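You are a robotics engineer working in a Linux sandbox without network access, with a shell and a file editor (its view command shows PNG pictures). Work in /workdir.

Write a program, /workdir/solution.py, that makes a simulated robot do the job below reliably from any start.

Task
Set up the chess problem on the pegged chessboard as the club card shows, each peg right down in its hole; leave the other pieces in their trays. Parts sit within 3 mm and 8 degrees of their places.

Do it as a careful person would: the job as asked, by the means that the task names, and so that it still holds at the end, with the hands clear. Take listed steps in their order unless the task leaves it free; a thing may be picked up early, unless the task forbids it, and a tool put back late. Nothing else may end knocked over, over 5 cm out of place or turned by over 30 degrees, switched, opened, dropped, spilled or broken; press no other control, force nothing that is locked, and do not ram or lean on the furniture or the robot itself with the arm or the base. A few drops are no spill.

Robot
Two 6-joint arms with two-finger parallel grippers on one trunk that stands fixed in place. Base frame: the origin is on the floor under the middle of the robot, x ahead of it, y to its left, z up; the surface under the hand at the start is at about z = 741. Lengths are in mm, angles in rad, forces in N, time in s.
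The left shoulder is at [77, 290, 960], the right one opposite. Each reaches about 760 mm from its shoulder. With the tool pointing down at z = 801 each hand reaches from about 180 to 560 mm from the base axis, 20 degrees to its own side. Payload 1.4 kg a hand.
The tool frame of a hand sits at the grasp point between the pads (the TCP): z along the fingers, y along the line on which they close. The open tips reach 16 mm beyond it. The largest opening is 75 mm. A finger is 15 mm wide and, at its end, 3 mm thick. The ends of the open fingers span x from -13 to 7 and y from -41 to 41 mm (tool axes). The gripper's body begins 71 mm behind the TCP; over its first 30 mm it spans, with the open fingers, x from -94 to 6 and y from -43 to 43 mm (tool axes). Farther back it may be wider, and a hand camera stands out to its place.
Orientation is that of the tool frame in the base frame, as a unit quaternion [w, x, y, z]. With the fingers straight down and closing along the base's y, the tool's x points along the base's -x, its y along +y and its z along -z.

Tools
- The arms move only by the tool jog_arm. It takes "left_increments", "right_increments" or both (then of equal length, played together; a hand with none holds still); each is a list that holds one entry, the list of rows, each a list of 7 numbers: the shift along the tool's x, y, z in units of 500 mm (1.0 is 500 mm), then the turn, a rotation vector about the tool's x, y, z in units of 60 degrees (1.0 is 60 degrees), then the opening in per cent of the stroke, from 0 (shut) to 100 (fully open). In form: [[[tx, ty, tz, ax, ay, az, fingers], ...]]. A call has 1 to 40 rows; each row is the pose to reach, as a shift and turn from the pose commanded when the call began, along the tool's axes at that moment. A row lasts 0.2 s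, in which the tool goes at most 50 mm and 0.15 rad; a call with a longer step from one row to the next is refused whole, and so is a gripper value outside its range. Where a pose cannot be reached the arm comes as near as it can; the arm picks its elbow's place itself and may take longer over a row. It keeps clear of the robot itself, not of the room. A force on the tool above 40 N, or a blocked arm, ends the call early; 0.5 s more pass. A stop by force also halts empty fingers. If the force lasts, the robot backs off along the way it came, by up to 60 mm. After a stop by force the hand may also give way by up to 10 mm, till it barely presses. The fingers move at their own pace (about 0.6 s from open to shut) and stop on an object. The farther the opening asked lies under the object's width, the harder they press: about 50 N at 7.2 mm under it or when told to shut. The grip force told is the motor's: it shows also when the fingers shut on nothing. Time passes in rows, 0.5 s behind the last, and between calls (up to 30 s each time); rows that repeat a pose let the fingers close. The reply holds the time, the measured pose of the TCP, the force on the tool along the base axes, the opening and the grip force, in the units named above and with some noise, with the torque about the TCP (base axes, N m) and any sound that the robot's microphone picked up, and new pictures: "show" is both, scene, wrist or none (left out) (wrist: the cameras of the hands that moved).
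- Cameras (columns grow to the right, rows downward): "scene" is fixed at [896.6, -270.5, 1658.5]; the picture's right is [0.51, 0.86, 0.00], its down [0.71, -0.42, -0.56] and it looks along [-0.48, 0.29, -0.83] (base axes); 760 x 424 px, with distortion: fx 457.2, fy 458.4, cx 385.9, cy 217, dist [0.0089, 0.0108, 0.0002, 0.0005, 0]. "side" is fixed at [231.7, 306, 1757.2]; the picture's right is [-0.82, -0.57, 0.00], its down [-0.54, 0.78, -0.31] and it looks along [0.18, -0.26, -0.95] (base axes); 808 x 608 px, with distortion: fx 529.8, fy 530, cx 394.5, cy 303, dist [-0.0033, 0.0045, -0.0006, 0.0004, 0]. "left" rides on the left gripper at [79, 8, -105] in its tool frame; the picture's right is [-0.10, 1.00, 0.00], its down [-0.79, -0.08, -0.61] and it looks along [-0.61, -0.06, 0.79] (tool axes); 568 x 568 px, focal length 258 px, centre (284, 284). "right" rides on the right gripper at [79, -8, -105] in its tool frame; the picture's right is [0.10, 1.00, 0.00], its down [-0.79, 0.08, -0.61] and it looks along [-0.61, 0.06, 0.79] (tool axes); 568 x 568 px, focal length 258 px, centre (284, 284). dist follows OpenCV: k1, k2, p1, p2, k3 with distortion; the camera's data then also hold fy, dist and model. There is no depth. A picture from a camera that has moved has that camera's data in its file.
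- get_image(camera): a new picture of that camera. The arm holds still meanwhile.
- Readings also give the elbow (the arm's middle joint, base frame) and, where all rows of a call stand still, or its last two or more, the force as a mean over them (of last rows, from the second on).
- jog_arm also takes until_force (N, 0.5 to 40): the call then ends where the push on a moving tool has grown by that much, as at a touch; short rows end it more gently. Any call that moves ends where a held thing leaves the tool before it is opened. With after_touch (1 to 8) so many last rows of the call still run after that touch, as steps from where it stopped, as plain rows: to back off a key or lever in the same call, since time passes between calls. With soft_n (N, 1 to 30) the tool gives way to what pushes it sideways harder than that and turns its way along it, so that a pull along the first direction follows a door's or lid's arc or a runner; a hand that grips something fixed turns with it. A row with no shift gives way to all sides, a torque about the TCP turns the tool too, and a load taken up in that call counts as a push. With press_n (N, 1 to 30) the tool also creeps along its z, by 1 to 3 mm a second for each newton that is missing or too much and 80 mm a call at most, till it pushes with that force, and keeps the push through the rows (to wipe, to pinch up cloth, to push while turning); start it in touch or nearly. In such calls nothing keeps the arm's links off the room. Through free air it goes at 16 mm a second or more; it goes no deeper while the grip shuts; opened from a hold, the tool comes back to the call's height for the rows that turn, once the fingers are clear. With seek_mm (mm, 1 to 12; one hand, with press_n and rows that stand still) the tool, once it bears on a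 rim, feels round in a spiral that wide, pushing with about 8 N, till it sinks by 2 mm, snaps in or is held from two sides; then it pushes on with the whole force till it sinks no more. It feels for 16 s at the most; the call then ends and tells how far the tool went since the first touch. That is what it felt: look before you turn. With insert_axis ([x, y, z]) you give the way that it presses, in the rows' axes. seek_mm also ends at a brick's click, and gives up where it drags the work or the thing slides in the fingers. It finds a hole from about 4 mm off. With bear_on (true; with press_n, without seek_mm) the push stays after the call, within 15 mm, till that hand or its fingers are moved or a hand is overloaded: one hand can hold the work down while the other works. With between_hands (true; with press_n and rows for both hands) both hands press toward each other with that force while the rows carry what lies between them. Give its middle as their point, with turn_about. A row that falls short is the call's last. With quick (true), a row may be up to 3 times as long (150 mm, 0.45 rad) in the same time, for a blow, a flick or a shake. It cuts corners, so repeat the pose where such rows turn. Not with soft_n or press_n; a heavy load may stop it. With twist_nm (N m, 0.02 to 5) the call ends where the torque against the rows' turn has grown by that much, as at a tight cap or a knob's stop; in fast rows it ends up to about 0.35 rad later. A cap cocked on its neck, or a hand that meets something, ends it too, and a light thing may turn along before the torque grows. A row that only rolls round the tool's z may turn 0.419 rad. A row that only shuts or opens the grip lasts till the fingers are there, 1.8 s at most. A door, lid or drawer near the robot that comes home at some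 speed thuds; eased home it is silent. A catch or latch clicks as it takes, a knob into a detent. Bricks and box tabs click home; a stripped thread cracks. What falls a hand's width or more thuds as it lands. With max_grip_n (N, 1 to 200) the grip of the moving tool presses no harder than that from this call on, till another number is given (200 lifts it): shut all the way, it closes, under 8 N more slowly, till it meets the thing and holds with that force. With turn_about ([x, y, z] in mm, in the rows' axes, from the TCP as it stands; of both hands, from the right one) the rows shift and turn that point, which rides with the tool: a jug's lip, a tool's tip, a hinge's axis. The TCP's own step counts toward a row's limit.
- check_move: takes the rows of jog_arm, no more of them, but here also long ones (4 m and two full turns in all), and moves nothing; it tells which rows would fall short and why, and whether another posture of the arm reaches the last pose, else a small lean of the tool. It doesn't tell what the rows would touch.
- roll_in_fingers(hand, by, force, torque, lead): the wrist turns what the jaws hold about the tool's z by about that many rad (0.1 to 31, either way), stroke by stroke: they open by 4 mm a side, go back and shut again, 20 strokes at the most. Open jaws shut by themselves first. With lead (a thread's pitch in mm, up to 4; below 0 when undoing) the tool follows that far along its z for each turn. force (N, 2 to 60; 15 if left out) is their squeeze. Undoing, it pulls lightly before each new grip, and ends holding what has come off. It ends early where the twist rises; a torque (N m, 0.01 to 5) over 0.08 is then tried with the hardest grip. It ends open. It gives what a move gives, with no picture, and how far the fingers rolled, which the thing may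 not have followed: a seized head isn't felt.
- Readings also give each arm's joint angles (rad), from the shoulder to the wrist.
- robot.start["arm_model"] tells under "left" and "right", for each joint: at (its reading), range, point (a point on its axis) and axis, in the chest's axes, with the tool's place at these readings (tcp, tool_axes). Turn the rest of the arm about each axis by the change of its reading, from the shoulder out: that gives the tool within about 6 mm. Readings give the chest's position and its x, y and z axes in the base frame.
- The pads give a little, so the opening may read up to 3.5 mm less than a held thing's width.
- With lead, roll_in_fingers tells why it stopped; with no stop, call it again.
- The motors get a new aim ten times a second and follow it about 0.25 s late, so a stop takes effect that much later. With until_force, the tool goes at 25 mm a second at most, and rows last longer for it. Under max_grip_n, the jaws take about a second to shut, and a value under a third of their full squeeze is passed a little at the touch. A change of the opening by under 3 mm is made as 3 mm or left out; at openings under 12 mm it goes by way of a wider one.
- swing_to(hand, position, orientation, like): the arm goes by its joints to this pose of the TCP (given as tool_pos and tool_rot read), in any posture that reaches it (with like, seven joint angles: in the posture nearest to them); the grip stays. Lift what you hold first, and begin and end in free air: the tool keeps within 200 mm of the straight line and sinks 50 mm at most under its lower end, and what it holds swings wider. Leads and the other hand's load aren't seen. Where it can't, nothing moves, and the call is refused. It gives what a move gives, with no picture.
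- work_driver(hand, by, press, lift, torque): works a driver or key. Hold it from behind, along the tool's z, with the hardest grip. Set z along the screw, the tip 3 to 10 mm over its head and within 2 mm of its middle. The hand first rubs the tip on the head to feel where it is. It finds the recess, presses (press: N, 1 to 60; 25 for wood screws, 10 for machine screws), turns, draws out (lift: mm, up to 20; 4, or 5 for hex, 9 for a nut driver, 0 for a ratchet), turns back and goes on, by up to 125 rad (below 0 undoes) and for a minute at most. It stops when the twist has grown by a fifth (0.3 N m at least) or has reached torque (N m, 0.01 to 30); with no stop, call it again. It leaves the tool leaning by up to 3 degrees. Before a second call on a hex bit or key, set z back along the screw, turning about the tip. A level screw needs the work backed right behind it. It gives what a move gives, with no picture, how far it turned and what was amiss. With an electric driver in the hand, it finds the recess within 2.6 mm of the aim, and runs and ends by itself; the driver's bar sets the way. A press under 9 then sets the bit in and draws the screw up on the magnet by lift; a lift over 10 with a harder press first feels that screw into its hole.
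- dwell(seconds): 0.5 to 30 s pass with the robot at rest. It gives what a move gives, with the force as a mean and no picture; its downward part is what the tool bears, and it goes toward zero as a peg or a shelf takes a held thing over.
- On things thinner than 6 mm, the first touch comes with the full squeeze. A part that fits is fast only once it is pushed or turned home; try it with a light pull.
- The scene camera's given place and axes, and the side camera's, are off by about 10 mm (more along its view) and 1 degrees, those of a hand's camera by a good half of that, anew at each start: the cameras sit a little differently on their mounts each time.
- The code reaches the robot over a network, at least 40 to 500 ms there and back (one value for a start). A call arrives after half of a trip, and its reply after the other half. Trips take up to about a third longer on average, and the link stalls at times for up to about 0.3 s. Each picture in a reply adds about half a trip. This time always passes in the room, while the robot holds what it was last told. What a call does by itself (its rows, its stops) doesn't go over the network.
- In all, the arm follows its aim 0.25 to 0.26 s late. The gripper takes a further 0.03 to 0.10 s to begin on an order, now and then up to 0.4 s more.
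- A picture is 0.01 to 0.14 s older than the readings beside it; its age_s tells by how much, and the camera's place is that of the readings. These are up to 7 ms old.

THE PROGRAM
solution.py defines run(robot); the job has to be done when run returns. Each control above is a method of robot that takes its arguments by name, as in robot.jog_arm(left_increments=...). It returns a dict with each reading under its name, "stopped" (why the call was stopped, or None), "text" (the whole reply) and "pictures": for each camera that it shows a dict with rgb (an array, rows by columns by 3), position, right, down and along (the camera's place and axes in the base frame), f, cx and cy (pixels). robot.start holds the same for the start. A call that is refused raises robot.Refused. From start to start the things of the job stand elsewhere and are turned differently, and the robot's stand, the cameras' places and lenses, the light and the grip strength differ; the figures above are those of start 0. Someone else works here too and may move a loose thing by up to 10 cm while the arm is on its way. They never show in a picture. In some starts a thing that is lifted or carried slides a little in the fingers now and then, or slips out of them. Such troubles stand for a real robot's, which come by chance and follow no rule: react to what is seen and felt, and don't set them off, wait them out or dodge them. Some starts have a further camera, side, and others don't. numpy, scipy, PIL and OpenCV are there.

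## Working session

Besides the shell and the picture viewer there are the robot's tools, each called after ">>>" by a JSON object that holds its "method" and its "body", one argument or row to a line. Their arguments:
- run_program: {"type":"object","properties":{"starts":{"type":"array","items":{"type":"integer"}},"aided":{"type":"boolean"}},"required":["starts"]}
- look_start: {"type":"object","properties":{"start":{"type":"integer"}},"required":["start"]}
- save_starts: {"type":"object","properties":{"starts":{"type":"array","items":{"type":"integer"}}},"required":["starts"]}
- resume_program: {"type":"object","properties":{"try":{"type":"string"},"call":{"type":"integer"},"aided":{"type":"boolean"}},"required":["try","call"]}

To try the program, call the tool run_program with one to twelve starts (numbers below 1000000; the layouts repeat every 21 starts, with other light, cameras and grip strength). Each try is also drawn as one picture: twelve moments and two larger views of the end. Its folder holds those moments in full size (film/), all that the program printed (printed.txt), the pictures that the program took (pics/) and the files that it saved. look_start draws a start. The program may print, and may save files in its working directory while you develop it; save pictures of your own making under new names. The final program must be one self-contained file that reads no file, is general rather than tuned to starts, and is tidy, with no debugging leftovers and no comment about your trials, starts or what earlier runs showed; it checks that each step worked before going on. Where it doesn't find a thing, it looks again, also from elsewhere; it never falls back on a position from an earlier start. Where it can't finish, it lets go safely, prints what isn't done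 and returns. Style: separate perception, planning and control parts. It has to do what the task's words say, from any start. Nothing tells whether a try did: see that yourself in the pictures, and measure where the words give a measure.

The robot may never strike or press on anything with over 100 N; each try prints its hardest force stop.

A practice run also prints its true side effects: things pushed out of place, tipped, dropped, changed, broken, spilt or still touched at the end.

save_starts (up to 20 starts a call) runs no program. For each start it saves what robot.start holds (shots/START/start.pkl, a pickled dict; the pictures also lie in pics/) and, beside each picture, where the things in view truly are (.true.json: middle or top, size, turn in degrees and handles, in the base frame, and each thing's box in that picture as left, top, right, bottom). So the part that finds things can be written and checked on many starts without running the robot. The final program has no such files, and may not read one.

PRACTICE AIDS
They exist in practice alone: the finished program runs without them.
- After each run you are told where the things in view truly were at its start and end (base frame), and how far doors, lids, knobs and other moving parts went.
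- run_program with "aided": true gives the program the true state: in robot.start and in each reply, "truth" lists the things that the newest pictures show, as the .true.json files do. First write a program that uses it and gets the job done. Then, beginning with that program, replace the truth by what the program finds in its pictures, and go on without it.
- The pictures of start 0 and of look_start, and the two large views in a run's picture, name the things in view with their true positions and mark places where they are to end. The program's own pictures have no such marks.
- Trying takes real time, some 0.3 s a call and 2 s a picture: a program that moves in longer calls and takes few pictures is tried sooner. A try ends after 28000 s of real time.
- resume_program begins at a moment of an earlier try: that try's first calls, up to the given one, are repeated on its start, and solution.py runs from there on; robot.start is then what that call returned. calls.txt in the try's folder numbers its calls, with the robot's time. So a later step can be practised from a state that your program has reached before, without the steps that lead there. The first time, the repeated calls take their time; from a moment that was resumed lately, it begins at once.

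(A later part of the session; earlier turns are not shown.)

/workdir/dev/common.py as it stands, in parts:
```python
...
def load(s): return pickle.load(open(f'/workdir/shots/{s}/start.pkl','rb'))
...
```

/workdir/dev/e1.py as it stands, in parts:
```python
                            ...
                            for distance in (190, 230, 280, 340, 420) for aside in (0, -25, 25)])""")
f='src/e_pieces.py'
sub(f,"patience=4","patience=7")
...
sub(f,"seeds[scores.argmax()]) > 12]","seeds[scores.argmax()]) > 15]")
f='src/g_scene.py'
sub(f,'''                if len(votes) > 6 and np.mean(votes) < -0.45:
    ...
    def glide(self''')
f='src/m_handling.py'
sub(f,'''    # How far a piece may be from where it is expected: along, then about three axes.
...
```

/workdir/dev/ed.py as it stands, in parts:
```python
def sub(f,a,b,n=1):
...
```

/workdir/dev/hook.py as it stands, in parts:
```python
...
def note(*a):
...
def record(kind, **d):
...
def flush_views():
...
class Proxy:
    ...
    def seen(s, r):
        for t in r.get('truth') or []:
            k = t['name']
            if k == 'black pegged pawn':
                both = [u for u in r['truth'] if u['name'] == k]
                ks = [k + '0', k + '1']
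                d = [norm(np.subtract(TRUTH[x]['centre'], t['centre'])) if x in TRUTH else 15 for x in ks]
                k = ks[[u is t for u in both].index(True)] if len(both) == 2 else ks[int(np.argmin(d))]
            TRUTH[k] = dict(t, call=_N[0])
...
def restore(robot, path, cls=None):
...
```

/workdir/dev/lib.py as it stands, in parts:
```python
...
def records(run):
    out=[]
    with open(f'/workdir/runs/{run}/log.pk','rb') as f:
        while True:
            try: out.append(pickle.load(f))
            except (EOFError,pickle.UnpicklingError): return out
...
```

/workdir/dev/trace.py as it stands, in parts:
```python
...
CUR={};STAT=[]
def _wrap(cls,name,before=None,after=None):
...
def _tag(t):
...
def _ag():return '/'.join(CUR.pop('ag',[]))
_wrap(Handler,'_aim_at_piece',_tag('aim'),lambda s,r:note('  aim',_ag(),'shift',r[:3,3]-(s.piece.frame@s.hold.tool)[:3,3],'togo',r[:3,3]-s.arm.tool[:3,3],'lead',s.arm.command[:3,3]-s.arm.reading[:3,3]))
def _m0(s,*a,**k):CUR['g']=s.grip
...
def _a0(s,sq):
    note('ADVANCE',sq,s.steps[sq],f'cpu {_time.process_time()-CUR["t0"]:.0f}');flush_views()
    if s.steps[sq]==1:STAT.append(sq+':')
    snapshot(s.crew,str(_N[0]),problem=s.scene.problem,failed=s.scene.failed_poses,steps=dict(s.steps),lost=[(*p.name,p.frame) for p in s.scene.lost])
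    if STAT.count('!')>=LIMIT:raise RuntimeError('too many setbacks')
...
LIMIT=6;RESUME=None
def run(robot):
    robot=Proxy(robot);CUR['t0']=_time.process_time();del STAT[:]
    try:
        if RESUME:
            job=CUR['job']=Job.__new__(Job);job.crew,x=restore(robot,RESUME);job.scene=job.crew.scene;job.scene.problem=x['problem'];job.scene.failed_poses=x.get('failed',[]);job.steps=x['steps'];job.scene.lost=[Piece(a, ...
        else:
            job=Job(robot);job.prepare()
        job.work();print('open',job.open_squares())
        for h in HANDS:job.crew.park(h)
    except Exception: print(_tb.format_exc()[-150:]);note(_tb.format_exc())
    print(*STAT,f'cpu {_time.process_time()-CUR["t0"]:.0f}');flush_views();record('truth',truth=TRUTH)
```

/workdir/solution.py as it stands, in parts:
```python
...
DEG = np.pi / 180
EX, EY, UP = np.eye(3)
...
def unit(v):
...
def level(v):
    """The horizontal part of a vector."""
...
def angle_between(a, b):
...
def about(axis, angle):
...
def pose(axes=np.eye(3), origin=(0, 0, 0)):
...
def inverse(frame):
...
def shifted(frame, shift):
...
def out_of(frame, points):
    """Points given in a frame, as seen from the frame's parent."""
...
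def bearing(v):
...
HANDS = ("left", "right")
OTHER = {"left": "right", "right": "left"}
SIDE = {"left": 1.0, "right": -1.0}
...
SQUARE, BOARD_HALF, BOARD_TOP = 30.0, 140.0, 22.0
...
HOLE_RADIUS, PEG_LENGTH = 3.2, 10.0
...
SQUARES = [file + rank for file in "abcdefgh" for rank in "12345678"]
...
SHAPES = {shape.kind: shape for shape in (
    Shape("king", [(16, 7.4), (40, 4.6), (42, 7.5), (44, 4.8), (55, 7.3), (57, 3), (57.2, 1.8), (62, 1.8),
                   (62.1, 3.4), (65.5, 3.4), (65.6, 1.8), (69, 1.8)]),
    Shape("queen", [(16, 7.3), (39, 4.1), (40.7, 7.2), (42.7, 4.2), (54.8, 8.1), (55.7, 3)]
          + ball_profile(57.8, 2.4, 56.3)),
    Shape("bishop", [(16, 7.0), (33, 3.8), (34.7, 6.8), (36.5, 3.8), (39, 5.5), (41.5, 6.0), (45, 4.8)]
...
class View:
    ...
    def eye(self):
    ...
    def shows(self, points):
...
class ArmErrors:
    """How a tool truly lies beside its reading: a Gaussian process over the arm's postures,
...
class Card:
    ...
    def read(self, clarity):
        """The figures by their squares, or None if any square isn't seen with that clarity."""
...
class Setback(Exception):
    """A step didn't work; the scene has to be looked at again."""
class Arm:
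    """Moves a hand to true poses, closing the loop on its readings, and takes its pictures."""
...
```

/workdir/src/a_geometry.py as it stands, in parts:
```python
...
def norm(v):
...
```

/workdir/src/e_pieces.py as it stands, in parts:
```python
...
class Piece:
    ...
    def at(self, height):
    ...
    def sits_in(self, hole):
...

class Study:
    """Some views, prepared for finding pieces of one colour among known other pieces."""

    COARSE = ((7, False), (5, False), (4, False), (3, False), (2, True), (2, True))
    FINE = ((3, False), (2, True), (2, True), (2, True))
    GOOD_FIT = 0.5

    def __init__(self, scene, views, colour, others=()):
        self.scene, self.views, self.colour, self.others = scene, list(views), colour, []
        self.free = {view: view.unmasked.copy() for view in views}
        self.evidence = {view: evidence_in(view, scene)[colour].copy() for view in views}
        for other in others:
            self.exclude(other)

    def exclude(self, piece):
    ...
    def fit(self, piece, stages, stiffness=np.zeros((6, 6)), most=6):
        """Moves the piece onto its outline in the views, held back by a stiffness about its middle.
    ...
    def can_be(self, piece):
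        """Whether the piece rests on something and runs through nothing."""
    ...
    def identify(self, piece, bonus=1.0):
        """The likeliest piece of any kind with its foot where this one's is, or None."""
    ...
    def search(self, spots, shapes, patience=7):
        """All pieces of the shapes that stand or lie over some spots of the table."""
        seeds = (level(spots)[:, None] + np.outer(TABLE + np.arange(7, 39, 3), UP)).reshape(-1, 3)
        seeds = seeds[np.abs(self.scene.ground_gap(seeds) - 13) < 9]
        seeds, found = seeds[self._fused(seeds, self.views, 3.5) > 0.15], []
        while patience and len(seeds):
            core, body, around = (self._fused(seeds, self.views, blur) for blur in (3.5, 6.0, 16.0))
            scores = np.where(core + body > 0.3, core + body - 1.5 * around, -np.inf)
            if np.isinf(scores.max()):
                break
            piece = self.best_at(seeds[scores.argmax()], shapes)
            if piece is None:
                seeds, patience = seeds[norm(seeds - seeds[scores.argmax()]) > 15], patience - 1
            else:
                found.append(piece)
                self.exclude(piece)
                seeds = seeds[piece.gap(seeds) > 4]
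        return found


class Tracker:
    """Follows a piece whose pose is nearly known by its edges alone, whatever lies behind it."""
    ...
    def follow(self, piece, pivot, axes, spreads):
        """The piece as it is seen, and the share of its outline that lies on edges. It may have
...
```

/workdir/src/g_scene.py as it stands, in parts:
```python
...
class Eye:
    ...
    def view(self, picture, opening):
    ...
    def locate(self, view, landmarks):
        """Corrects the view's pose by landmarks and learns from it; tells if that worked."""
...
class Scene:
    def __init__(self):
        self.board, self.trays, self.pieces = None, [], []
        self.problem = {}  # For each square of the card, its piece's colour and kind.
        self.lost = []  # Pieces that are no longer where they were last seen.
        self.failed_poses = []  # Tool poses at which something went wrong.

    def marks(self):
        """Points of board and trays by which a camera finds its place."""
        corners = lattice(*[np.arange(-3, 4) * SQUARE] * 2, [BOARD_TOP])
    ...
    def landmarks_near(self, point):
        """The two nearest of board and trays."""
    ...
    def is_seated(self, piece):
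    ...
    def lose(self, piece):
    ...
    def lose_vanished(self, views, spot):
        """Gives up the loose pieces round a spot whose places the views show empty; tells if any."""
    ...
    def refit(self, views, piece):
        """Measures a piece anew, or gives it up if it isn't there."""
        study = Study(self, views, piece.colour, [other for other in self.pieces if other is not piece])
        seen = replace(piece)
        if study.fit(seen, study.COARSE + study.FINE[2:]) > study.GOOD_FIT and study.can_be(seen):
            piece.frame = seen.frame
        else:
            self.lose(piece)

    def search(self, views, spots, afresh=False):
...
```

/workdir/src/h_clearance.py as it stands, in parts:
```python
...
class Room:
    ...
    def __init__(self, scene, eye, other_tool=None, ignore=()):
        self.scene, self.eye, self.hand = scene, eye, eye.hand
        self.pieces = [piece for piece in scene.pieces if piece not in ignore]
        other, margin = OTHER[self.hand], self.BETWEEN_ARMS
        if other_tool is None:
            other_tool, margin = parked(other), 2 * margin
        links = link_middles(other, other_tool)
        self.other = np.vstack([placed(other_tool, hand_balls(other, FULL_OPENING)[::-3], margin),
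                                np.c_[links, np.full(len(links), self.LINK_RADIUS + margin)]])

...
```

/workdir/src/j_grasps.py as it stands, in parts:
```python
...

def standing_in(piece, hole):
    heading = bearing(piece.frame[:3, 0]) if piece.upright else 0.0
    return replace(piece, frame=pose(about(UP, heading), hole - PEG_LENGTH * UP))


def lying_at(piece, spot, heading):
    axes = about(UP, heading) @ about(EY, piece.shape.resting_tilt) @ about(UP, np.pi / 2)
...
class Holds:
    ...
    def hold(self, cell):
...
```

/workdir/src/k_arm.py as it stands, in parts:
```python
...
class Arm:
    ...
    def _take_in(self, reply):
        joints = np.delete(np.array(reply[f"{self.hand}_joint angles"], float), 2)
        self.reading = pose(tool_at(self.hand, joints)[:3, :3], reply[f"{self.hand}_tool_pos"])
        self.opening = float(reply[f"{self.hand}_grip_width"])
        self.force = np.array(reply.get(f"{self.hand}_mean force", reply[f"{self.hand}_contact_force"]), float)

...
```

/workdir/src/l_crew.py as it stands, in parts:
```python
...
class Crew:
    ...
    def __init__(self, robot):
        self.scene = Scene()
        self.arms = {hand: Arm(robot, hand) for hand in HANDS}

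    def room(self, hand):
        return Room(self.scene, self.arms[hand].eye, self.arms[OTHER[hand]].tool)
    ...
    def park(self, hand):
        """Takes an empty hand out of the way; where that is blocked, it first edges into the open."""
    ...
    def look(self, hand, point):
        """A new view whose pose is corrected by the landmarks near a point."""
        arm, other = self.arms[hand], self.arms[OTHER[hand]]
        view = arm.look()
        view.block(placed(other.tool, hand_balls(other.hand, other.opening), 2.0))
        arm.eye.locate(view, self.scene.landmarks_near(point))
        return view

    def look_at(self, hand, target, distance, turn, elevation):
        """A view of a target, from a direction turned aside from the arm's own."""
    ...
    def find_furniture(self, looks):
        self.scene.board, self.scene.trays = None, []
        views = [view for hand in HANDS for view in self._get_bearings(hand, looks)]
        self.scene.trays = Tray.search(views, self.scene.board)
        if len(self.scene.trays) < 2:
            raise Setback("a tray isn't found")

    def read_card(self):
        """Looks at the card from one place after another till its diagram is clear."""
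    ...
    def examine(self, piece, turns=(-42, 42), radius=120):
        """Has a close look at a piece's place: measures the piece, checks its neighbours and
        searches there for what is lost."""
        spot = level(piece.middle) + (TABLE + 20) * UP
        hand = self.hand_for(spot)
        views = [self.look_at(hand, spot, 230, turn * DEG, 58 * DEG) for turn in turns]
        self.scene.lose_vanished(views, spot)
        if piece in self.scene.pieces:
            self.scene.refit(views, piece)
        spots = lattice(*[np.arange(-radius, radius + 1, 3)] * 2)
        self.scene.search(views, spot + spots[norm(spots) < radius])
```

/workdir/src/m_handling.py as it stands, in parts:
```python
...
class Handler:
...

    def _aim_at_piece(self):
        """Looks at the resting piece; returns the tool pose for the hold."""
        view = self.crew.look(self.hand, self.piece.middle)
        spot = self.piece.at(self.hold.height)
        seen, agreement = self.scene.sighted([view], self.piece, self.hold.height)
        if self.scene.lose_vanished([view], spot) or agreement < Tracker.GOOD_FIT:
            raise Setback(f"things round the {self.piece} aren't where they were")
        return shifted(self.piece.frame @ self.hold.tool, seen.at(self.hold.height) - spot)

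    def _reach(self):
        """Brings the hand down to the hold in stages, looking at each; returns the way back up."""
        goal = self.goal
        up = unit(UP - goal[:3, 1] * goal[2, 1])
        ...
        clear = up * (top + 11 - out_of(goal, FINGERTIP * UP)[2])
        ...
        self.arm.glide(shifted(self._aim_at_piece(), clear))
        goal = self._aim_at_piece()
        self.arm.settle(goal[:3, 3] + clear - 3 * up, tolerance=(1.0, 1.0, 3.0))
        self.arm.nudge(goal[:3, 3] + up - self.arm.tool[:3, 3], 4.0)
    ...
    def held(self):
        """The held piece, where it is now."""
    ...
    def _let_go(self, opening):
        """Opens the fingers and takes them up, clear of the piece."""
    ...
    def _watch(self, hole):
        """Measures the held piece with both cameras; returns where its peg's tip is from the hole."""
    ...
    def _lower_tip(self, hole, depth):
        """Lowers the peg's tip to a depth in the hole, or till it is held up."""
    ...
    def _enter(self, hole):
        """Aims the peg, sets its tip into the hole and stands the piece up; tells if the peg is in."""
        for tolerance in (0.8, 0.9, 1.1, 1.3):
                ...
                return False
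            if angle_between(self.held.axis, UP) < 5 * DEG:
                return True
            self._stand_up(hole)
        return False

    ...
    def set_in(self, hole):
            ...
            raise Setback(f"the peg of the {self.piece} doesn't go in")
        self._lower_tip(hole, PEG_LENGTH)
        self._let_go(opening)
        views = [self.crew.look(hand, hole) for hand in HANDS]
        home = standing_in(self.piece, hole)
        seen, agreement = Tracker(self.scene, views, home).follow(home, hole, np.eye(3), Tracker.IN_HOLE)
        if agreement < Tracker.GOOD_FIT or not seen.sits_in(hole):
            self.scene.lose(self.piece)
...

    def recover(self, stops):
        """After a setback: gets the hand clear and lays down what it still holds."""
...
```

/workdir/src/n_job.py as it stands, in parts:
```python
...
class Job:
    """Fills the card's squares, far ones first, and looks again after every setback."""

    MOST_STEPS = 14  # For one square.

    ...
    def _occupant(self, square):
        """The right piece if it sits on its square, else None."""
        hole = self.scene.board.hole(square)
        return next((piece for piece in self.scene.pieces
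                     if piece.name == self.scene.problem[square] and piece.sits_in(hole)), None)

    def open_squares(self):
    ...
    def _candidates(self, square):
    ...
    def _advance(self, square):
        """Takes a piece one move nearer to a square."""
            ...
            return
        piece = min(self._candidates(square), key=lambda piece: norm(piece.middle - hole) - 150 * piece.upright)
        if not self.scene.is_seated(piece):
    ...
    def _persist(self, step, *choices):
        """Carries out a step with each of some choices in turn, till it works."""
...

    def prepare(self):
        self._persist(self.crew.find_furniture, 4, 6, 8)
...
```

```bash
cd /workdir/dev && export OMP_NUM_THREADS=1 OPENBLAS_NUM_THREADS=1 && cat > mv.py <<'E'
"mv.py runs: things that moved while no hand was near"
import pickle,sys,numpy as np
def recs(run):
    with open(f'/workdir/runs/{run}/log.pk','rb') as f:
        while True:
            try: yield pickle.load(f)
            except Exception: return
for run in sys.argv[1:]:
    last={};near=set();o=[]
    for r in recs(run):
        if r['kind']!='call':continue
        q=r['reply']
        for h in ('left','right'):
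            if h+'_tool_pos' in q:
                for k,c in last.items():
                    if np.linalg.norm(np.subtract(q[h+'_tool_pos'],c))<75:near.add(k)
        for t in q.get('truth') or []:
            k=t['name']
            if not any(w in k for w in ('pegged','chess')) or 'black pegged pawn' in k:continue
            c=np.array(t['centre'])
            if k in last and np.linalg.norm(c-last[k])>5 and (k not in near or 'chess' in k):o.append((r['call'],k,last[k].tolist(),c.tolist(),t['tilt']))
            last[k]=c;near.discard(k)
    print(run,o)
E
python mv.py 016_start{0,3,7,9,11,18} 015_start{1,14} 014_start9; sed -n '/^class Board/,$p' ../src/d_furniture.py
```

```text
016_start0 [(72, 'black pegged rook', [459.0, -329.0, 799.0], [673.0, -17.0, 824.0], 5), (136, 'black pegged king', [468.0, -375.0, 780.0], [344.0, -34.0, 797.0], 99), (164, 'black pegged king', [339.0, -30.0, 775.0], [671.0, -104.0, 833.0], 9), (570, 'white pegged queen', [586.0, 238.0, 783.0], [589.0, 20.0, 830.0], 7), (618, 'white pegged pawn', [475.0, 387.0, 794.0], [491.0, -53.0, 818.0], 5), (684, 'white pegged king', [462.0, 329.0, 782.0], [456.0, -50.0, 829.0], 30), (689, 'white pegged king', [470.0, -43.0, 814.0], [339.0, -15.0, 782.0], 97), (714, 'white pegged king', [343.0, -27.0, 778.0], [461.0, -44.0, 831.0], 1)]
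016_start3 [(74, 'white pegged knight', [585.0, 299.0, 783.0], [304.0, 115.0, 798.0], 100), (99, 'white pegged knight', [308.0, 106.0, 780.0], [638.0, 134.0, 826.0], 7), (254, 'black pegged king', [661.0, -283.0, 785.0], [443.0, 18.0, 834.0], 6), (293, 'black pegged king', [443.0, 11.0, 818.0], [625.0, 192.0, 837.0], 1), (346, 'white pegged king', [462.0, 386.0, 815.0], [624.0, -20.0, 834.0], 4), (386, 'white pegged pawn', [405.0, 427.0, 799.0], [625.0, 11.0, 821.0], 5), (537, 'black pegged rook', [506.0, -354.0, 782.0], [329.0, 95.0, 803.0], 94), (541, 'black pegged rook', [329.0, 94.0, 803.0], [326.0, -32.0, 789.0], 95), (595, 'black pegged rook', [331.0, -20.0, 781.0], [541.0, 177.0, 824.0], 13)]
016_start7 [(81, 'black pegged king', [689.0, -199.0, 782.0], [474.0, -41.0, 830.0], 12), (131, 'black pegged king', [574.0, -59.0, 773.0], [579.0, -57.0, 773.0], 93), (161, 'black pegged king', [590.0, -57.0, 799.0], [682.0, -85.0, 833.0], 4), (214, 'black pegged rook', [482.0, -421.0, 785.0], [341.0, 55.0, 798.0], 94), (237, 'black pegged rook', [340.0, 55.0, 780.0], [683.0, 13.0, 822.0], 3), (402, 'white pegged knight', [520.0, 217.0, 785.0], [357.0, -84.0, 800.0], 97), (433, 'white pegged knight', [353.0, -77.0, 776.0], [630.0, -85.0, 822.0], 6), (482, 'white pegged queen', [628.0, 328.0, 783.0], [342.0, 58.0, 799.0], 93), (505, 'white pegged queen', [341.0, 58.0, 780.0], [589.0, 26.0, 831.0], 2), (579, 'white pegged pawn', [427.0, 298.0, 785.0], [508.0, -74.0, 816.0], 5), (585, 'white pegged pawn', [507.0, -68.0, 801.0], [358.0, -83.0, 785.0], 94), (613, 'white pegged pawn', [360.0, -83.0, 780.0], [507.0, -67.0, 815.0], 17), (687, 'white pegged king', [415.0, 385.0, 773.0], [473.0, -75.0, 821.0], 2)]
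016_start9 [(78, 'black pegged king', [645.0, -148.0, 809.0], [346.0, 67.0, 802.0], 95), (106, 'black pegged king', [344.0, 66.0, 782.0], [670.0, 54.0, 837.0], 12), (176, 'black pegged rook', [449.0, -300.0, 777.0], [346.0, 68.0, 806.0], 95), (207, 'black pegged rook', [345.0, 65.0, 784.0], [671.0, 144.0, 824.0], 6), (357, 'white pegged knight', [549.0, 600.0, 788.0], [345.0, 73.0, 804.0], 106), (385, 'white pegged knight', [347.0, 71.0, 780.0], [620.0, 54.0, 826.0], 4), (435, 'white pegged queen', [478.0, 355.0, 790.0], [576.0, 166.0, 833.0], 14), (628, 'white pegged queen', [577.0, 172.0, 824.0], [333.0, 204.0, 802.0], 105), (670, 'white pegged queen', [336.0, 200.0, 785.0], [575.0, 166.0, 832.0], 11), (795, 'white pegged pawn', [401.0, 378.0, 786.0], [337.0, 208.0, 801.0], 98), (822, 'white pegged pawn', [333.0, 207.0, 784.0], [500.0, 72.0, 822.0], 8), (872, 'white pegged king', [465.0, 460.0, 815.0], [465.0, 73.0, 839.0], 0)]
016_start11 [(89, 'black pegged rook', [488.0, -281.0, 781.0], [322.0, 86.0, 800.0], 88), (115, 'black pegged rook', [311.0, 93.0, 781.0], [644.0, 128.0, 821.0], 4), (121, 'black pegged rook', [643.0, 130.0, 825.0], [319.0, 234.0, 799.0], 93), (148, 'black pegged rook', [322.0, 236.0, 780.0], [644.0, 128.0, 819.0], 7), (661, 'white pegged knight', [590.0, 460.0, 782.0], [324.0, 239.0, 796.0], 99), (687, 'white pegged knight', [323.0, 241.0, 782.0], [583.0, 50.0, 821.0], 2), (736, 'white pegged queen', [538.0, 410.0, 806.0], [553.0, 169.0, 828.0], 3), (792, 'white pegged pawn', [401.0, 481.0, 794.0], [465.0, 82.0, 819.0], 1), (836, 'white pegged king', [382.0, 523.0, 783.0], [433.0, 84.0, 839.0], 6)]
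016_start18 [(72, 'black pegged rook', [497.0, -316.0, 796.0], [458.0, -20.0, 822.0], 6), (220, 'black pegged rook', [457.0, -17.0, 802.0], [677.0, 42.0, 823.0], 4), (259, 'black pegged king', [529.0, -126.0, 784.0], [457.0, -15.0, 833.0], 3), (297, 'black pegged king', [457.0, -17.0, 815.0], [662.0, -51.0, 832.0], 0), (449, 'white pegged king', [536.0, 383.0, 808.0], [479.0, 133.0, 830.0], 0), (491, 'white pegged knight', [659.0, 408.0, 778.0], [370.0, 180.0, 797.0], 97), (518, 'white pegged knight', [369.0, 183.0, 775.0], [607.0, -43.0, 821.0], 3), (569, 'white pegged queen', [562.0, 263.0, 785.0], [589.0, 80.0, 828.0], 14), (705, 'white pegged queen', [589.0, 82.0, 797.0], [364.0, 174.0, 795.0], 91), (732, 'white pegged queen', [369.0, 176.0, 776.0], [593.0, 85.0, 827.0], 2), (778, 'white pegged pawn', [460.0, 316.0, 782.0], [489.0, 5.0, 815.0], 7), (826, 'white pegged king', [479.0, 132.0, 814.0], [461.0, 12.0, 833.0], 2)]
015_start1 [(79, 'black pegged king', [649.0, -321.0, 787.0], [336.0, -46.0, 804.0], 94), (103, 'black pegged king', [334.0, -41.0, 782.0], [667.0, -73.0, 841.0], 8), (150, 'black pegged rook', [490.0, -358.0, 807.0], [661.0, 14.0, 829.0], 1), (297, 'white pegged knight', [587.0, 371.0, 789.0], [339.0, 100.0, 803.0], 99), (347, 'white pegged knight', [337.0, 99.0, 781.0], [607.0, -74.0, 831.0], 3), (397, 'white pegged queen', [471.0, 218.0, 793.0], [581.0, 51.0, 836.0], 17), (401, 'white pegged queen', [582.0, 51.0, 837.0], [338.0, -37.0, 806.0], 91), (424, 'white pegged queen', [331.0, -41.0, 785.0], [574.0, 45.0, 838.0], 1), (465, 'white pegged pawn', [402.0, 397.0, 802.0], [485.0, -46.0, 827.0], 5), (521, 'white pegged king', [389.0, 292.0, 795.0], [454.0, -45.0, 838.0], 3)]
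015_start14 [(73, 'black pegged king', [556.0, -413.0, 778.0], [339.0, -61.0, 794.0], 94), (101, 'black pegged king', [341.0, -53.0, 764.0], [671.0, -65.0, 831.0], 4), (145, 'black pegged rook', [512.0, -340.0, 796.0], [658.0, 24.0, 816.0], 7), (286, 'white pegged knight', [601.0, 342.0, 775.0], [339.0, -50.0, 789.0], 100), (320, 'white pegged knight', [346.0, -48.0, 753.0], [611.0, -66.0, 816.0], 6), (631, 'white pegged pawn', [403.0, 351.0, 789.0], [489.0, -45.0, 814.0], 3), (670, 'white pegged king', [454.0, 357.0, 806.0], [459.0, -46.0, 830.0], 4)]
014_start9 []
class Board:
    """The chessboard: x runs from file a to file h, y from rank 1 to rank 8."""

    def __init__(self, frame):
        self.frame = frame

    @property
    def away(self):
        """The direction along the board's edges that leads away from the robot."""
        return max(DICE @ self.frame[:3, :3].T, key=lambda way: way[0])

    def hole(self, square):
        file, rank = ord(square[0]) - ord("a"), int(square[1]) - 1
        return out_of(self.frame, [(file - 3.5) * SQUARE, (rank - 3.5) * SQUARE, BOARD_TOP])

    @staticmethod
    def search(view):
        """The board's frame if the picture shows enough of it, else None."""
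        xs, ys, top = np.arange(200, 900, 2.0), np.arange(-500, 600, 2.0), TABLE + BOARD_TOP
        crossings = checker_crossings(*view.from_above(np.log(view.grey + 10), xs, ys, top), 4, 0.36)
        places, numbers = inner_corners(crossings, SQUARE / 2)
        if numbers is None:
            return None
        places = np.c_[xs[0] + 2 * places[:, 0], ys[0] + 2 * places[:, 1], np.full(len(places), top)]
        points = np.c_[(numbers - 3) * SQUARE, np.full(len(places), BOARD_TOP)]
        frame = view.camera @ inverse(camera_from_points(view, points, view.project(places)))
        turns = [frame @ pose(about(UP, k * np.pi / 2)) for k in range(4)]
        diagonal = [[k + 9, k, BOARD_TOP] for k in (np.arange(8) - 3.5) * SQUARE]
        shades = [np.median(sample(view.grey, view.project(out_of(turn, diagonal)))) for turn in turns[:2]]
        turns = turns[int(np.argmin(shades))::2]
        lettering = [Board._lettering(view, turn) / max(shades) for turn in turns]
        if not np.all(np.isfinite(lettering)) or abs(lettering[0] - lettering[1]) < 0.15:
            return None
        return turns[int(np.argmax(lettering))]

    @staticmethod
    def _lettering(view, frame):
        """How much light print the two borders that should bear the letters and numbers show."""
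        strip = lattice(np.arange(-110, 111), np.arange(-134, -125), [BOARD_TOP])
        points = out_of(frame, np.vstack([strip, strip[:, [1, 0, 2]]]))
        shades = sample(view.grey, view.project(points))[view.shows(points)]
        return np.ptp(np.percentile(shades, [40, 94])) if len(shades) > len(points) / 3 else np.nan

    def sight(self, view, reach):
        """Finds the squares' corners within reach mm of where the view's pose expects them."""
        half = 12 + int(2 * min(reach, 12))
        span = np.arange(-half, half + 1) / 2
        patch = lattice(span, span).reshape(len(span), len(span), 3)
        ramp = np.clip(np.arange(-12, 13) / 2, -1, 1)
        template = np.outer(ramp, ramp).astype(np.float32)
        points, pixels, strays = [], [], 0
        for i, j in itertools.product(range(-4, 5), repeat=2):
            corner = np.array([i * SQUARE, j * SQUARE, BOARD_TOP])
            place = out_of(self.frame, corner)
            if not view.shows(place + lattice([-4, 4], [-4, 4])).all() or unit(view.eye - place)[2] < 0.17:
                continue
            image = sample(view.grey, view.project(out_of(self.frame, corner + patch)))
            match = cv2.matchTemplate(image, template * (1 if (i + j) % 2 else -1), cv2.TM_CCOEFF_NORMED)
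            row, column = np.unravel_index(match.argmax(), match.shape)
            if match[row, column] < 0.9:
                continue
            if max(abs(i), abs(j)) == 4:
                strays += 1
                continue
            found = cv2.cornerSubPix(cv2.GaussianBlur(image, (0, 0), 1.2), np.float32([[column + 12, row + 12]]),
                                     (8, 8), (-1, -1), (3, 15, 0.02))[0]
            points.append(place)
            pixels.append(view.project(out_of(self.frame, corner + [*(found[::-1] - half) / 2, 0])))
        return Sighting.of_points(*(([], []) if strays > 1 else (points, pixels)), 0.25)


def rectangle(middle, half, height=0.0):
    """The corners of a level rectangle, anticlockwise."""
    return np.c_[middle + half * np.array([[-1, -1], [1, -1], [1, 1], [-1, 1]]), np.full(4, height)]


def behind_box(eye, points, low, high):
    """Which points a box hides from an eye; all in the box's frame."""
    way = eye - points
    way = np.where(np.abs(way) < 1e-6, 1e-6, way)
    a, b = (low - points) / way, (high - points) / way
    return np.maximum(np.minimum(a, b).max(-1), 0) < np.minimum(np.maximum(a, b).min(-1), 1)


class Tray:
    """A shallow wooden tray with a rack of six holes."""

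    def __init__(self, frame):
        self.frame = frame

    @classmethod
    def search(cls, views, board):
        """The trays, two at the most, that the pictures show beside the board."""
        step, half = 5.0, 46
        xs, ys = np.arange(100, 1000, step), board.frame[1, 3] + np.arange(-750, 750, step)
        off_board = np.abs(into(board.frame, lattice(xs, ys))[:, :2]).max(1).reshape(len(xs), -1) - BOARD_HALF
        total, count = np.zeros((2, len(xs), len(ys)))
        for view in views:
            image, valid = view.from_above(cv2.GaussianBlur(view.colour, (0, 0), 1), xs, ys, TABLE + TRAY_FLOOR)
            valid &= off_board > 12
            warmth = np.log((image[..., 0] + 8) / (image[..., 2] + 8))
            plain = np.percentile(warmth[valid & (off_board < 60)], 30)
            total += np.clip((warmth - plain - 0.2) / 0.08, -1, 1) * valid
            count += valid
        evidence = (total / np.maximum(count, 1)).astype(np.float32)
        span, headings, matches = np.arange(-half, half + 1) * step, np.arange(0, 180, 2) * DEG, []
        for heading in headings:
            beyond = (np.abs(lattice(span, span) @ about(UP, heading))[:, :2] - TRAY_HALF).max(1)
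            inner, outer = beyond < 0, (beyond > 0) & (beyond < 22)
            template = (inner / inner.sum() - outer / outer.sum()).reshape(len(span), -1) / 2
            matches.append(cv2.matchTemplate(evidence, template.astype(np.float32), cv2.TM_CCORR))
        matches, trays = np.array(matches), []
        while len(trays) < 2 and matches.max() > 0.45:
            best, row, column = np.unravel_index(matches.argmax(), matches.shape)
            apart = np.abs(np.indices(matches.shape[1:]).T - [row, column]).max(-1).T
            crosswise, guesses = np.cos(2 * (headings - headings[best])) < 0, []
            for turns in (~crosswise, crosswise):
                turn, row, column = np.unravel_index(np.argmax(matches * (apart < 14) * turns[:, None, None]), matches.shape)
                frames = [pose(about(UP, headings[turn] + flip), [xs[row + half], ys[column + half], TABLE])
                          for flip in (0, np.pi)]
                guesses.append(cls(min(frames, key=lambda frame: cls._rack_hue(views, frame))))
            agreements = [guess.fit(views) for guess in guesses]
            if max(agreements) > 0.5:
                trays.append(guesses[np.argmax(agreements)])
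            matches[:, apart < half] = 0
        return trays

    @staticmethod
    def _rack_hue(views, frame):
        """Green over red where the rack should be; the rack's wood is redder than the floor's."""
        strip = out_of(frame, lattice(np.arange(-70, 71, 4), np.arange(-80, -49, 4), [RACK_TOP]))
        colours = np.vstack([sample(view.colour, view.project(strip))[view.shows(strip)] for view in views]) + 1
        return np.median(colours[:, 1] / colours[:, 0]) if len(colours) else 1.0

    def fit(self, views):
        """Shifts and turns the tray onto its edges in pictures of known pose; tells how well it fits."""
        for reach in (14, 8, 5, 2, 2):
            sightings = [self.sight(view, reach) for view in views]
            rows = np.vstack([twist_rows(s.points, view.sensitivity(s.points, s.normals), self.frame[:3, 3])
                              for view, s in zip(views, sightings)]) * [1, 1, 0, 0, 0, 1]
            miss = np.concatenate([s.misses(view) for view, s in zip(views, sightings)])
            weight = np.concatenate([s.weights for s in sightings]) / (1 + (3 * miss / reach)**2)
            self.frame = twisted(self.frame, np.linalg.solve(rows.T @ (rows * weight[:, None]) + 1e-2 * np.eye(6),
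                                                             rows.T @ (weight * miss)))
        agreeing = np.concatenate([s.agreeing(view) for view, s in zip(views, sightings)])
        return agreeing.sum() / max(len(agreeing), 200)

    def hides(self, eye, points, margin=0.0):
        """Which points lie behind the rack or the rim."""
        eye, points = into(self.frame, eye), into(self.frame, points)
        hidden = np.zeros(points.shape[:-1], bool)
        for low, high in TRAY_BOXES[1:]:
            hidden |= behind_box(eye, points, low - margin, high + margin)
        return hidden

    def _outline(self, view, middle, half, foot, top):
        """Points and tangents along a box's outline: the foot of its near sides, else their top."""
        corners = rectangle(middle, half)
        ahead = unit(np.roll(corners, -1, 0) - corners)
        points, tangents, _ = line_points(corners + 8 * ahead, np.roll(corners, -1, 0) - 8 * ahead, 6.0)
        near = np.sum(np.cross(tangents, UP) * (into(self.frame, view.eye) - points), 1) > 0
        points[:, 2] = np.where(near, foot, top)
        return out_of(self.frame, points), tangents @ self.frame[:3, :3].T, near

    def sight(self, view, reach):
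        """Finds the tray's outline, the rack's edges and its empty holes within about reach mm."""
        around = out_of(self.frame, line_points(rectangle(0, TRAY_HALF + 14),
                                                np.roll(rectangle(0, TRAY_HALF + 14), 1, 0), 10.0)[0])
        table = sample(view.colour, view.project(around[view.shows(around)])) + 1
        cast = np.percentile(table[:, 0] / table[:, 2], 30) if len(table) else 1.0
        wood = np.maximum(view.colour[..., 0] - np.float32(cast) * view.colour[..., 2], -3)
        points, tangents, _ = self._outline(view, 0, TRAY_HALF, 3.0, RIM_TOP)
        sighting = self._sight_edges(view, wood, points, tangents, reach, 1.2)
        sighting += self._sight_holes(view, min(reach, 20))
        if reach <= 5:
            points, tangents, near = self._outline(view, RACK_MIDDLE, RACK_HALF, RACK_TOP - 0.4, RACK_TOP)
            sighting += self._sight_edges(view, view.grey, points[near], tangents[near], reach, 1.2)
        return sighting

    def _sight_edges(self, view, image, points, tangents, reach, accuracy):
        keep = view.shows(points) & ~self.hides(view.eye, points, -0.5) & (unit(view.eye - points)[:, 2] > 0.3)
        points = points[keep]
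        pixels, normals, sensitivity = view.edge_geometry(points, tangents[keep])
        scale = np.median(norm(sensitivity)) if len(points) else 1.0
        miss, rise = find_steps(cv2.GaussianBlur(image, (0, 0), 0.9), pixels, normals, max(2.0, reach * scale))
        pixels = pixels + miss[:, None] * normals
        weights = np.clip((rise - 3) / 10, 0, 1) * (sample(view.unmasked, pixels) > 0)
        return Sighting(points, pixels, normals, weights / accuracy**2)

    def _sight_holes(self, view, reach):
        half = 11 + int(2 * reach)
        span = np.arange(-half, half + 1) / 2
        patch = lattice(span, span).reshape(len(span), len(span), 3)
        disc = np.arange(-11, 12) / 2
        template = np.clip(np.hypot(disc[:, None], disc) - HOLE_RADIUS + 0.5, 0, 1).astype(np.float32)
        points, pixels = [], []
        for hole in out_of(self.frame, RACK_HOLES):
            if not view.shows(hole + lattice([-5, 5], [-5, 5])).all():
                continue
            match = cv2.matchTemplate(sample(view.grey, view.project(hole + patch)), template, cv2.TM_CCOEFF_NORMED)
            if match.max() > 0.82:
                middle = np.array(ndimage.center_of_mass(np.maximum(match - match.max() + 0.12, 0)))
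                points.append(hole)
                pixels.append(view.project(hole + [*(middle + 11 - half) / 2, 0]))
        return Sighting.of_points(points, pixels, 0.4)


def register(view, landmarks, doubt):
    """Corrects the view's pose by the board or trays, chiefly the first of them. Returns the tool
    pose that the picture alone tells and its covariance, or None if they don't fit."""
    expected, best, most = view.tool, None, 9
    for reaches in ((6, 4, 2), (14, 8, 5, 3, 2), (28, 14, 8, 5, 3, 2)):
        view.tool = expected
        for reach in reaches:
            sighting = landmarks[0].sight(view, reach)
            for further in (landmark.sight(view, reach) for landmark in landmarks[1:]):
                sighting += replace(further, weights=further.weights * 0.1)
            information, pull = adjust_view(view, sighting, expected, doubt * reaches[0] / 2, 0.6 * reach)
        agreeing = sighting.agreeing(view)
        if agreeing.sum() > most and agreeing.mean() > 0.6:
            best, most = (view.tool, information, pull), agreeing.sum() + 3
            if agreeing.sum() > 30 and agreeing.mean() > 0.85:
                break
    if best is None:
        view.tool = expected
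        return None
    view.tool, information, pull = best
    covariance = np.linalg.inv(information + np.diag(np.array([50.0] * 3 + [0.2] * 3)**-2))
    return twisted(view.tool, covariance @ pull), covariance
```

```bash
cd /workdir/dev && grep -h "locate" ../runs/01[56]_*/notes.txt | grep -v " over \| survey \| card " | python -c "
import sys,re,numpy as np,collections
T=[];F=collections.Counter()
for l in sys.stdin:
    w=l.split()
    if w[4]=='False':F[w[3]]+=1
    else:
        v=np.array(re.findall(r'-?\d+\.\d*',l),float);T.append((round(float(np.linalg.norm(v[:3]))),w[3]))
print(F,sorted(T)[::-1][:25],len(T))"
```

```text
Counter({'aim': 66, 'set': 51, 'examine': 3, 'lay': 1}) [(9, 'set'), (9, 'lay'), (9, 'lay'), (7, 'lay'), (7, 'examine'), (7, 'aim'), (7, 'aim'), (7, 'aim'), (6, 'set'), (6, 'set'), (6, 'set'), (6, 'aim'), (5, 'set'), (5, 'examine'), (5, 'aim'), (5, 'aim'), (5, 'aim')] 17
```

```bash
cd /workdir/dev && export OMP_NUM_THREADS=1 OPENBLAS_NUM_THREADS=1 && python - <<'E'
from ed import sub
f='src/e_pieces.py'
sub(f,'    GOOD_FIT = 0.5\n','    GOOD_FIT, SURE_FIT = 0.5, 0.57\n')
sub(f,'''            if piece is None:
                seeds, patience''','''            if piece is None or piece.agreement < self.SURE_FIT:
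                seeds, patience''')
f='src/g_scene.py'
sub(f,'''        seen = replace(piece)
        if study.fit(seen, study.COARSE + study.FINE[2:]) > study.GOOD_FIT and study.can_be(seen):
            piece.frame = seen.frame
        else:
            self.lose(piece)
''','''        seen = study.identify(piece, 1.12)
        if seen is None:
            self.lose(piece)
        else:
            vars(piece).update(vars(seen))

    def check_seat(self, views, piece, hole):
        """Tells if a piece sits right down in a hole; if not, it is given up."""
        home = standing_in(piece, hole)
        seen, agreement = Tracker(self, views, home).follow(home, hole, np.eye(3), Tracker.IN_HOLE)
        if agreement < Tracker.GOOD_FIT or not seen.sits_in(hole):
            self.lose(piece)
            return False
        piece.frame = standing_in(seen, hole).frame
        return True
''')
sub(f,'"""Measures a piece anew, or gives','"""Measures a piece and its kind anew, or gives')
st='''def standing_in(piece, hole):
    heading = bearing(piece.frame[:3, 0]) if piece.upright else 0.0
    return replace(piece, frame=pose(about(UP, heading), hole - PEG_LENGTH * UP))


'''
sub('src/j_grasps.py',st,'');sub('src/e_pieces.py','class Study:',st+'class Study:')
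sub('src/h_clearance.py','''        self.pieces = [piece for piece in scene.pieces if piece not in ignore]
''','''        self.pieces = [piece for piece in scene.pieces if piece not in ignore] + list(filter(scene.is_seated, scene.lost))
''')
f='src/m_handling.py'
sub(f,'''    def _aim_at_piece(self):
        """Looks at the resting piece; returns the tool pose for the hold."""''','''    def _aim_at_piece(self, least_agreement=Tracker.GOOD_FIT):
        """Looks at the resting piece; returns the tool pose for the hold."""''')
sub(f,'or agreement < Tracker.GOOD_FIT:\n            raise Setback(f"things','or agreement < least_agreement:\n            raise Setback(f"things')
sub(f,'''        return shifted(self.piece.frame @ self.hold.tool, seen.at(self.hold.height) - spot)''','''        return shifted(self.piece.frame @ self.hold.tool, seen.at(self.hold.height) - spot + (self.arm.tool - view.tool)[:3, 3])''')
sub(f,'''            goal = self._aim_at_piece()
            if norm''','''            goal = self._aim_at_piece(0.8 * Tracker.GOOD_FIT)
            if norm''')
sub(f,'''            if angle_between(self.held.axis, UP) < 5 * DEG:
                return True
''','''            if angle_between(self.held.axis, UP) < 5 * DEG:
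                self._lower_tip(hole, PEG_LENGTH)
                return norm(self._watch(hole) + PEG_LENGTH * UP) < 4.5
''')
sub(f,'"""Aims the peg, sets its tip into the hole and stands the piece up; tells if the peg is in."""','"""Aims the peg, sets its tip into the hole, stands the piece up and lowers it; tells if it is in."""')
s=open('../'+f).read();a=s.index('        self._lower_tip(hole, PEG_LENGTH)\n        self._let_go(opening)');b=s.index('    def recover(')
s=s[:a]+'''        self._let_go(opening)
        if not self.scene.check_seat([self.crew.look(hand, hole) for hand in HANDS], self.piece, hole):
            raise Setback(f"the {self.piece} isn't seen sitting in its hole")

'''+s[b:];open('../'+f,'w').write(s)
f='src/l_crew.py'
sub(f,'''        self.arms = {hand: Arm(robot, hand) for hand in HANDS}
''','''        self.arms = {hand: Arm(robot, hand) for hand in HANDS}
        self.surprises = 0  # How often the board or a tray wasn't seen where it was expected.
''')
sub(f,'''        arm.eye.locate(view, self.scene.landmarks_near(point))
''','''        expected = view.tool
        arm.eye.locate(view, self.scene.landmarks_near(point))
        self.surprises += norm((view.tool - expected)[:3, 3]) > 14
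''')
sub(f,'''        self.scene.board, self.scene.trays = None, []
''','''        """Finds the board and the trays, with all that was known of them and of the arms' errors forgotten."""
        self.scene.forget()
        for arm in self.arms.values():
            arm.eye.errors = ArmErrors(arm.hand)
''')
sub('src/g_scene.py','''        self.board, self.trays, self.pieces = None, [], []
        self.problem = {}  # For each square of the card, its piece's colour and kind.
''','''        self.problem = {}  # For each square of the card, its piece's colour and kind.
        self.forget()

    def forget(self):
        self.board, self.trays, self.pieces = None, [], []
''')
sub(f,'''        self.scene.lose_vanished(views, spot)
''','''        if not any(view.located for view in views):
            self.surprises += 1
            raise Setback(f"nothing round the {piece} is where it was")
        self.scene.lose_vanished(views, spot)
''')
s=open('../'+f).read()+'''
    def inspect_board(self):
        """Looks over the board and gives up each piece that isn't right down in its hole any more."""
        middle, views = out_of(self.scene.board.frame, BOARD_TOP * UP), []
        for hand in HANDS:
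            self.park(OTHER[hand])
            views += [self.look_at(hand, middle + [ahead, 50 * SIDE[hand], 0], 240, turn * SIDE[hand] * DEG, 45 * DEG)
                      for ahead, turn in ((-60, 30), (60, 30), (60, -35), (-60, -35))]
        for hole, piece in itertools.product(map(self.scene.board.hole, SQUARES), list(self.scene.pieces)):
            if piece.sits_in(hole):
                showing = [view for view in views if view.shows(piece.at([PEG_LENGTH, piece.shape.length])).all()]
                showing.sort(key=lambda view: norm(view.eye - hole) / norm(level(unit(view.eye - hole))))
                self.scene.check_seat(showing[:3] or views, piece, hole)
''';open('../'+f,'w').write(s)
f='src/n_job.py'
s=open('../'+f).read();a=s.index('    def prepare(self):')
s=s[:a]+'''    def take_stock(self):
        """Finds board, trays and pieces. Pieces that were set on the board are taken to have gone with it."""
        seated = [replace(piece, frame=inverse(self.scene.board.frame) @ piece.frame)
                  for piece in self.scene.pieces + self.scene.lost if self.scene.is_seated(piece)]
        self._persist(self.crew.find_furniture, 4, 6, 8)
        self.scene.pieces = [replace(piece, frame=self.scene.board.frame @ piece.frame) for piece in seated]
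        self.scene.problem = self.scene.problem or self.crew.read_card()
        if seated:
            self.crew.inspect_board()
        for tray in sorted(self.scene.trays, key=lambda tray: -tray.frame[1, 3]):
            self._persist(partial(self.crew.survey, tray.frame, True), 40 * DEG, 30 * DEG)
        self.steps, self.crew.surprises = dict.fromkeys(self.scene.problem, 0), 0

    def work(self):
        """Works till a look over the board shows the job done, which it tells, or till it is stuck."""
        inspections = 0
        while self.crew.surprises < 3 and inspections < 4:
            squares = [square for square in self.open_squares() if self.steps[square] < self.MOST_STEPS]
            if self.open_squares() and not squares:
                break
            try:
                if squares:
                    self._advance(squares[0])
                else:
                    inspections += 1
                    self.crew.inspect_board()
                    if not self.open_squares():
                        return True
            except Setback as setback:
                print(f"Looking again, as {setback}.")
        return False

    def clear_hands(self):
        for hand in HANDS * 2:
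            try:
                self.crew.park(hand)
            except Setback as setback:
                print(f"The {hand} hand isn't out of the way yet, as {setback}.")

    def undone(self):
        """What is left to do, in words."""
        if self.scene.board is None or not self.scene.problem:
            return "the board, the trays or the card couldn't be made out"
        return ", ".join(f"no {' '.join(self.scene.problem[square])} is seen on {square}"
                         for square in self.open_squares()) or "the last look over the board"


def run(robot):
    job = Job(robot)
    for _ in range(3):
        try:
            job.take_stock()
            done = job.work()
        except Setback as setback:
            print(f"Starting over, as {setback}.")
            done = False
        job.clear_hands()
        if done:
            print("The problem is set up.")
            return
    print(f"Not done: {job.undone()}.")
''';open('../'+f,'w').write(s)
sub(f,'''        hole = self.scene.board.hole(square)
        if not self._candidates(square):
            self._search_for''','''        hole = self.scene.board.hole(square)
        self.steps[square] += 1
        if not self._candidates(square):
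            self._search_for''')
sub(f,'norm(piece.middle - hole) - 150 * piece.upright)','norm(piece.middle - hole) - 150 * piece.upright - 2000 * min(piece.agreement, 0.68))')
sub(f,'    MOST_STEPS = 14','    MOST_STEPS = 12')
f='dev/trace.py'
s=open('../'+f).read();a=s.index('def run(robot):')
s=s[:a]+'''_wrap(Crew,'inspect_board',_tag('inspect'),lambda s,r:(note('inspected',_ag()),STAT.append('inspect')))
_wrap(Job,'take_stock',lambda s:(note('STOCK',s.crew.surprises),STAT.append('stock')))
_run=run
def run(robot):
    robot=Proxy(robot);CUR['t0']=_time.process_time();del STAT[:]
    try:
        if RESUME:
            job=CUR['job']=Job.__new__(Job);job.crew,x=restore(robot,RESUME);job.crew.surprises=0;job.scene=job.crew.scene;job.scene.problem=x['problem'];job.scene.failed_poses=x.get('failed',[]);job.steps=x['steps'];job.scene.lost=[Piece(a,SHAPES[k],f) for a,k,f in x['lost']]
            print(job.work(),job.open_squares());job.clear_hands()
        else:_run(robot)
    except Exception: print(_tb.format_exc()[-150:]);note(_tb.format_exc())
    print(*STAT,f'cpu {_time.process_time()-CUR["t0"]:.0f}');flush_views();record('truth',truth=TRUTH)
'''
s=s.replace("if s.steps[sq]==1:","if s.steps[sq]==0:").replace('LIMIT=6','LIMIT=8').replace("_tag('aim'),lambda s,r:","_tag('aim'),lambda s,r,*a:");open('../'+f,'w').write(s)
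E
cd .. && ./build.sh hook trace && python -m pyflakes solution.py 2>&1 | head
```

```text
2824 lines
python3.13: No module named pyflakes
```

>>> {"method": "run_program", "body": {
  "starts": [0,8],
  "aided": true
}}

```text
start 0: the program ran to its end; ended at 978 s after 568 calls; force stops 0; side effects: none; picture: runs/020_start0/film.png
truly, at the start (base frame, mm): pegged chessboard middle [575.0, 14.0, 752.0], turned -97.0 degrees; white pegged king middle [462.0, 329.0, 755.0], turned 175.0 degrees; white pegged pawn middle [475.0, 387.0, 766.0], turned 138.0 degrees; white pegged knight middle [650.0, 414.0, 754.0], turned 12.0 degrees; white pegged queen middle [588.0, 237.0, 758.0], turned 168.0 degrees; black pegged pawn middle [417.0, -161.0, 766.0], turned -15.0 degrees; black pegged rook middle [460.0, -329.0, 771.0], turned -96.0 degrees; black pegged king middle [469.0, -370.0, 755.0], turned 86.0 degrees; black pegged pawn middle [479.0, -165.0, 766.0], turned 38.0 degrees; black pegged queen middle [466.0, -269.0, 778.0], turned -96.0 degrees; black chessmen tray middle [530.0, -276.0, 750.0], turned -96.0 degrees; black pegged knight middle [529.0, -336.0, 773.0], turned -96.0 degrees; white chessmen tray middle [595.0, 361.0, 750.0], turned -96.0 degrees; white pegged rook middle [536.0, 427.0, 771.0], turned -96.0 degrees
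truly, at the end (base frame, mm): pegged chessboard middle [575.0, 14.0, 752.0], turned -97.0 degrees; white pegged king middle [461.0, -46.0, 788.0], turned 17.0 degrees; white pegged pawn middle [491.0, -50.0, 773.0], turned 88.0 degrees; white pegged knight middle [606.0, -96.0, 778.0], turned 101.0 degrees; white pegged queen middle [591.0, 27.0, 784.0], turned 111.0 degrees; black pegged pawn middle [635.0, -99.0, 773.0], turned -9.0 degrees; black pegged rook middle [677.0, -14.0, 777.0], turned -45.0 degrees; black pegged king middle [665.0, -103.0, 788.0], turned 129.0 degrees; black pegged pawn middle [640.0, -70.0, 773.0], turned 42.0 degrees; black pegged queen middle [466.0, -269.0, 778.0], turned -96.0 degrees; white pegged rook middle [536.0, 427.0, 771.0], turned -96.0 degrees; black pegged knight middle [529.0, -336.0, 773.0], turned -96.0 degrees; black chessmen tray middle [530.0, -276.0, 750.0], turned -96.0 degrees; white chessmen tray middle [595.0, 361.0, 750.0], turned -96.0 degrees; white pegged bishop middle [606.0, 420.0, 775.0], turned -96.0 degrees; sandwich press switch middle [395.0, -673.0, 929.0], turned to -7.0 degrees (shut -7.0, open 7.0)
truly, parts that move: sandwich press switch turns from -7 (shut) to 7 (open) degrees: -7 at the start, -7 to -7 on the way, -7 at the end
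The problem is set up.
stock e8: H h8: T H g7: H h7: H h6: S T H d5: H g2: H g1: H inspect cpu 195

start 8: the program ran to its end; ended at 1486 s after 704 calls; force stops 0; side effects: none; picture: runs/020_start8/film.png
truly, at the start (base frame, mm): pegged chessboard middle [562.0, 47.0, 758.0], turned -83.0 degrees; white pegged king middle [477.0, 445.0, 760.0], turned 3.0 degrees; white pegged pawn middle [472.0, 375.0, 771.0], turned 152.0 degrees; white pegged knight middle [638.0, 368.0, 759.0], turned 37.0 degrees; white pegged queen middle [548.0, 282.0, 760.0], turned -88.0 degrees; black pegged pawn middle [430.0, -370.0, 771.0], turned 135.0 degrees; black pegged rook middle [470.0, -428.0, 756.0], turned -14.0 degrees; black pegged king middle [677.0, -224.0, 760.0], turned 163.0 degrees; black pegged pawn middle [523.0, -358.0, 771.0], turned 38.0 degrees; black pegged queen middle [509.0, -258.0, 784.0], turned -91.0 degrees; white pegged rook middle [523.0, 442.0, 777.0], turned -91.0 degrees; black chessmen tray middle [574.0, -259.0, 755.0], turned -91.0 degrees; black pegged knight middle [578.0, -319.0, 778.0], turned -91.0 degrees; white pegged bishop middle [593.0, 441.0, 780.0], turned -91.0 degrees; white chessmen tray middle [586.0, 381.0, 755.0], turned -91.0 degrees; black player clock key middle [135.0, 809.0, 793.0], slid to -0.0 (shut 0.0, open 3.0)
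truly, at the end (base frame, mm): pegged chessboard middle [562.0, 47.0, 758.0], turned -83.0 degrees; white pegged king middle [466.0, -39.0, 793.0], turned 51.0 degrees; white pegged pawn middle [496.0, -36.0, 778.0], turned 107.0 degrees; white pegged knight middle [619.0, -51.0, 783.0], turned 126.0 degrees; white pegged queen middle [576.0, 64.0, 789.0], turned -130.0 degrees; black pegged pawn middle [645.0, -19.0, 778.0], turned 173.0 degrees; black pegged rook middle [668.0, 45.0, 782.0], turned -55.0 degrees; black pegged king middle [678.0, -45.0, 793.0], turned 125.0 degrees; black pegged pawn middle [649.0, -49.0, 778.0], turned 76.0 degrees; black pegged queen middle [509.0, -258.0, 784.0], turned -91.0 degrees; white pegged rook middle [523.0, 442.0, 777.0], turned -91.0 degrees; white chessmen tray middle [587.0, 381.0, 755.0], turned -91.0 degrees; black pegged knight middle [578.0, -319.0, 778.0], turned -91.0 degrees; black chessmen tray middle [574.0, -259.0, 755.0], turned -91.0 degrees; white pegged bishop middle [593.0, 441.0, 780.0], turned -91.0 degrees; sandwich press switch middle [471.0, -666.0, 934.0], turned to -7.0 degrees (shut -7.0, open 7.0)
truly, parts that move: black player clock key slides from 0 (shut) to 3 (open) mm: -0 at the start, -0 to -0 on the way, -0 at the end; sandwich press switch turns from -7 (shut) to 7 (open) degrees: -7 at the start, -7 to -7 on the way, -7 at the end
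Looking again, as there is no free way for the right arm.
Looking again, as there is no free way for the right arm.
Looking again, as there is no free way for the right arm.
Looking again, as there is no free way for the right arm.
Looking again, as the shove hasn't moved the white knight.
Looking again, as there is no way to lay the white queen down.
The problem is set up.
stock h8: T H e8: T ! T ! T ! T ! T H h7: H g7: H h6: S ! S T H d5: T ! H g2: H g1: T H inspect cpu 337
```

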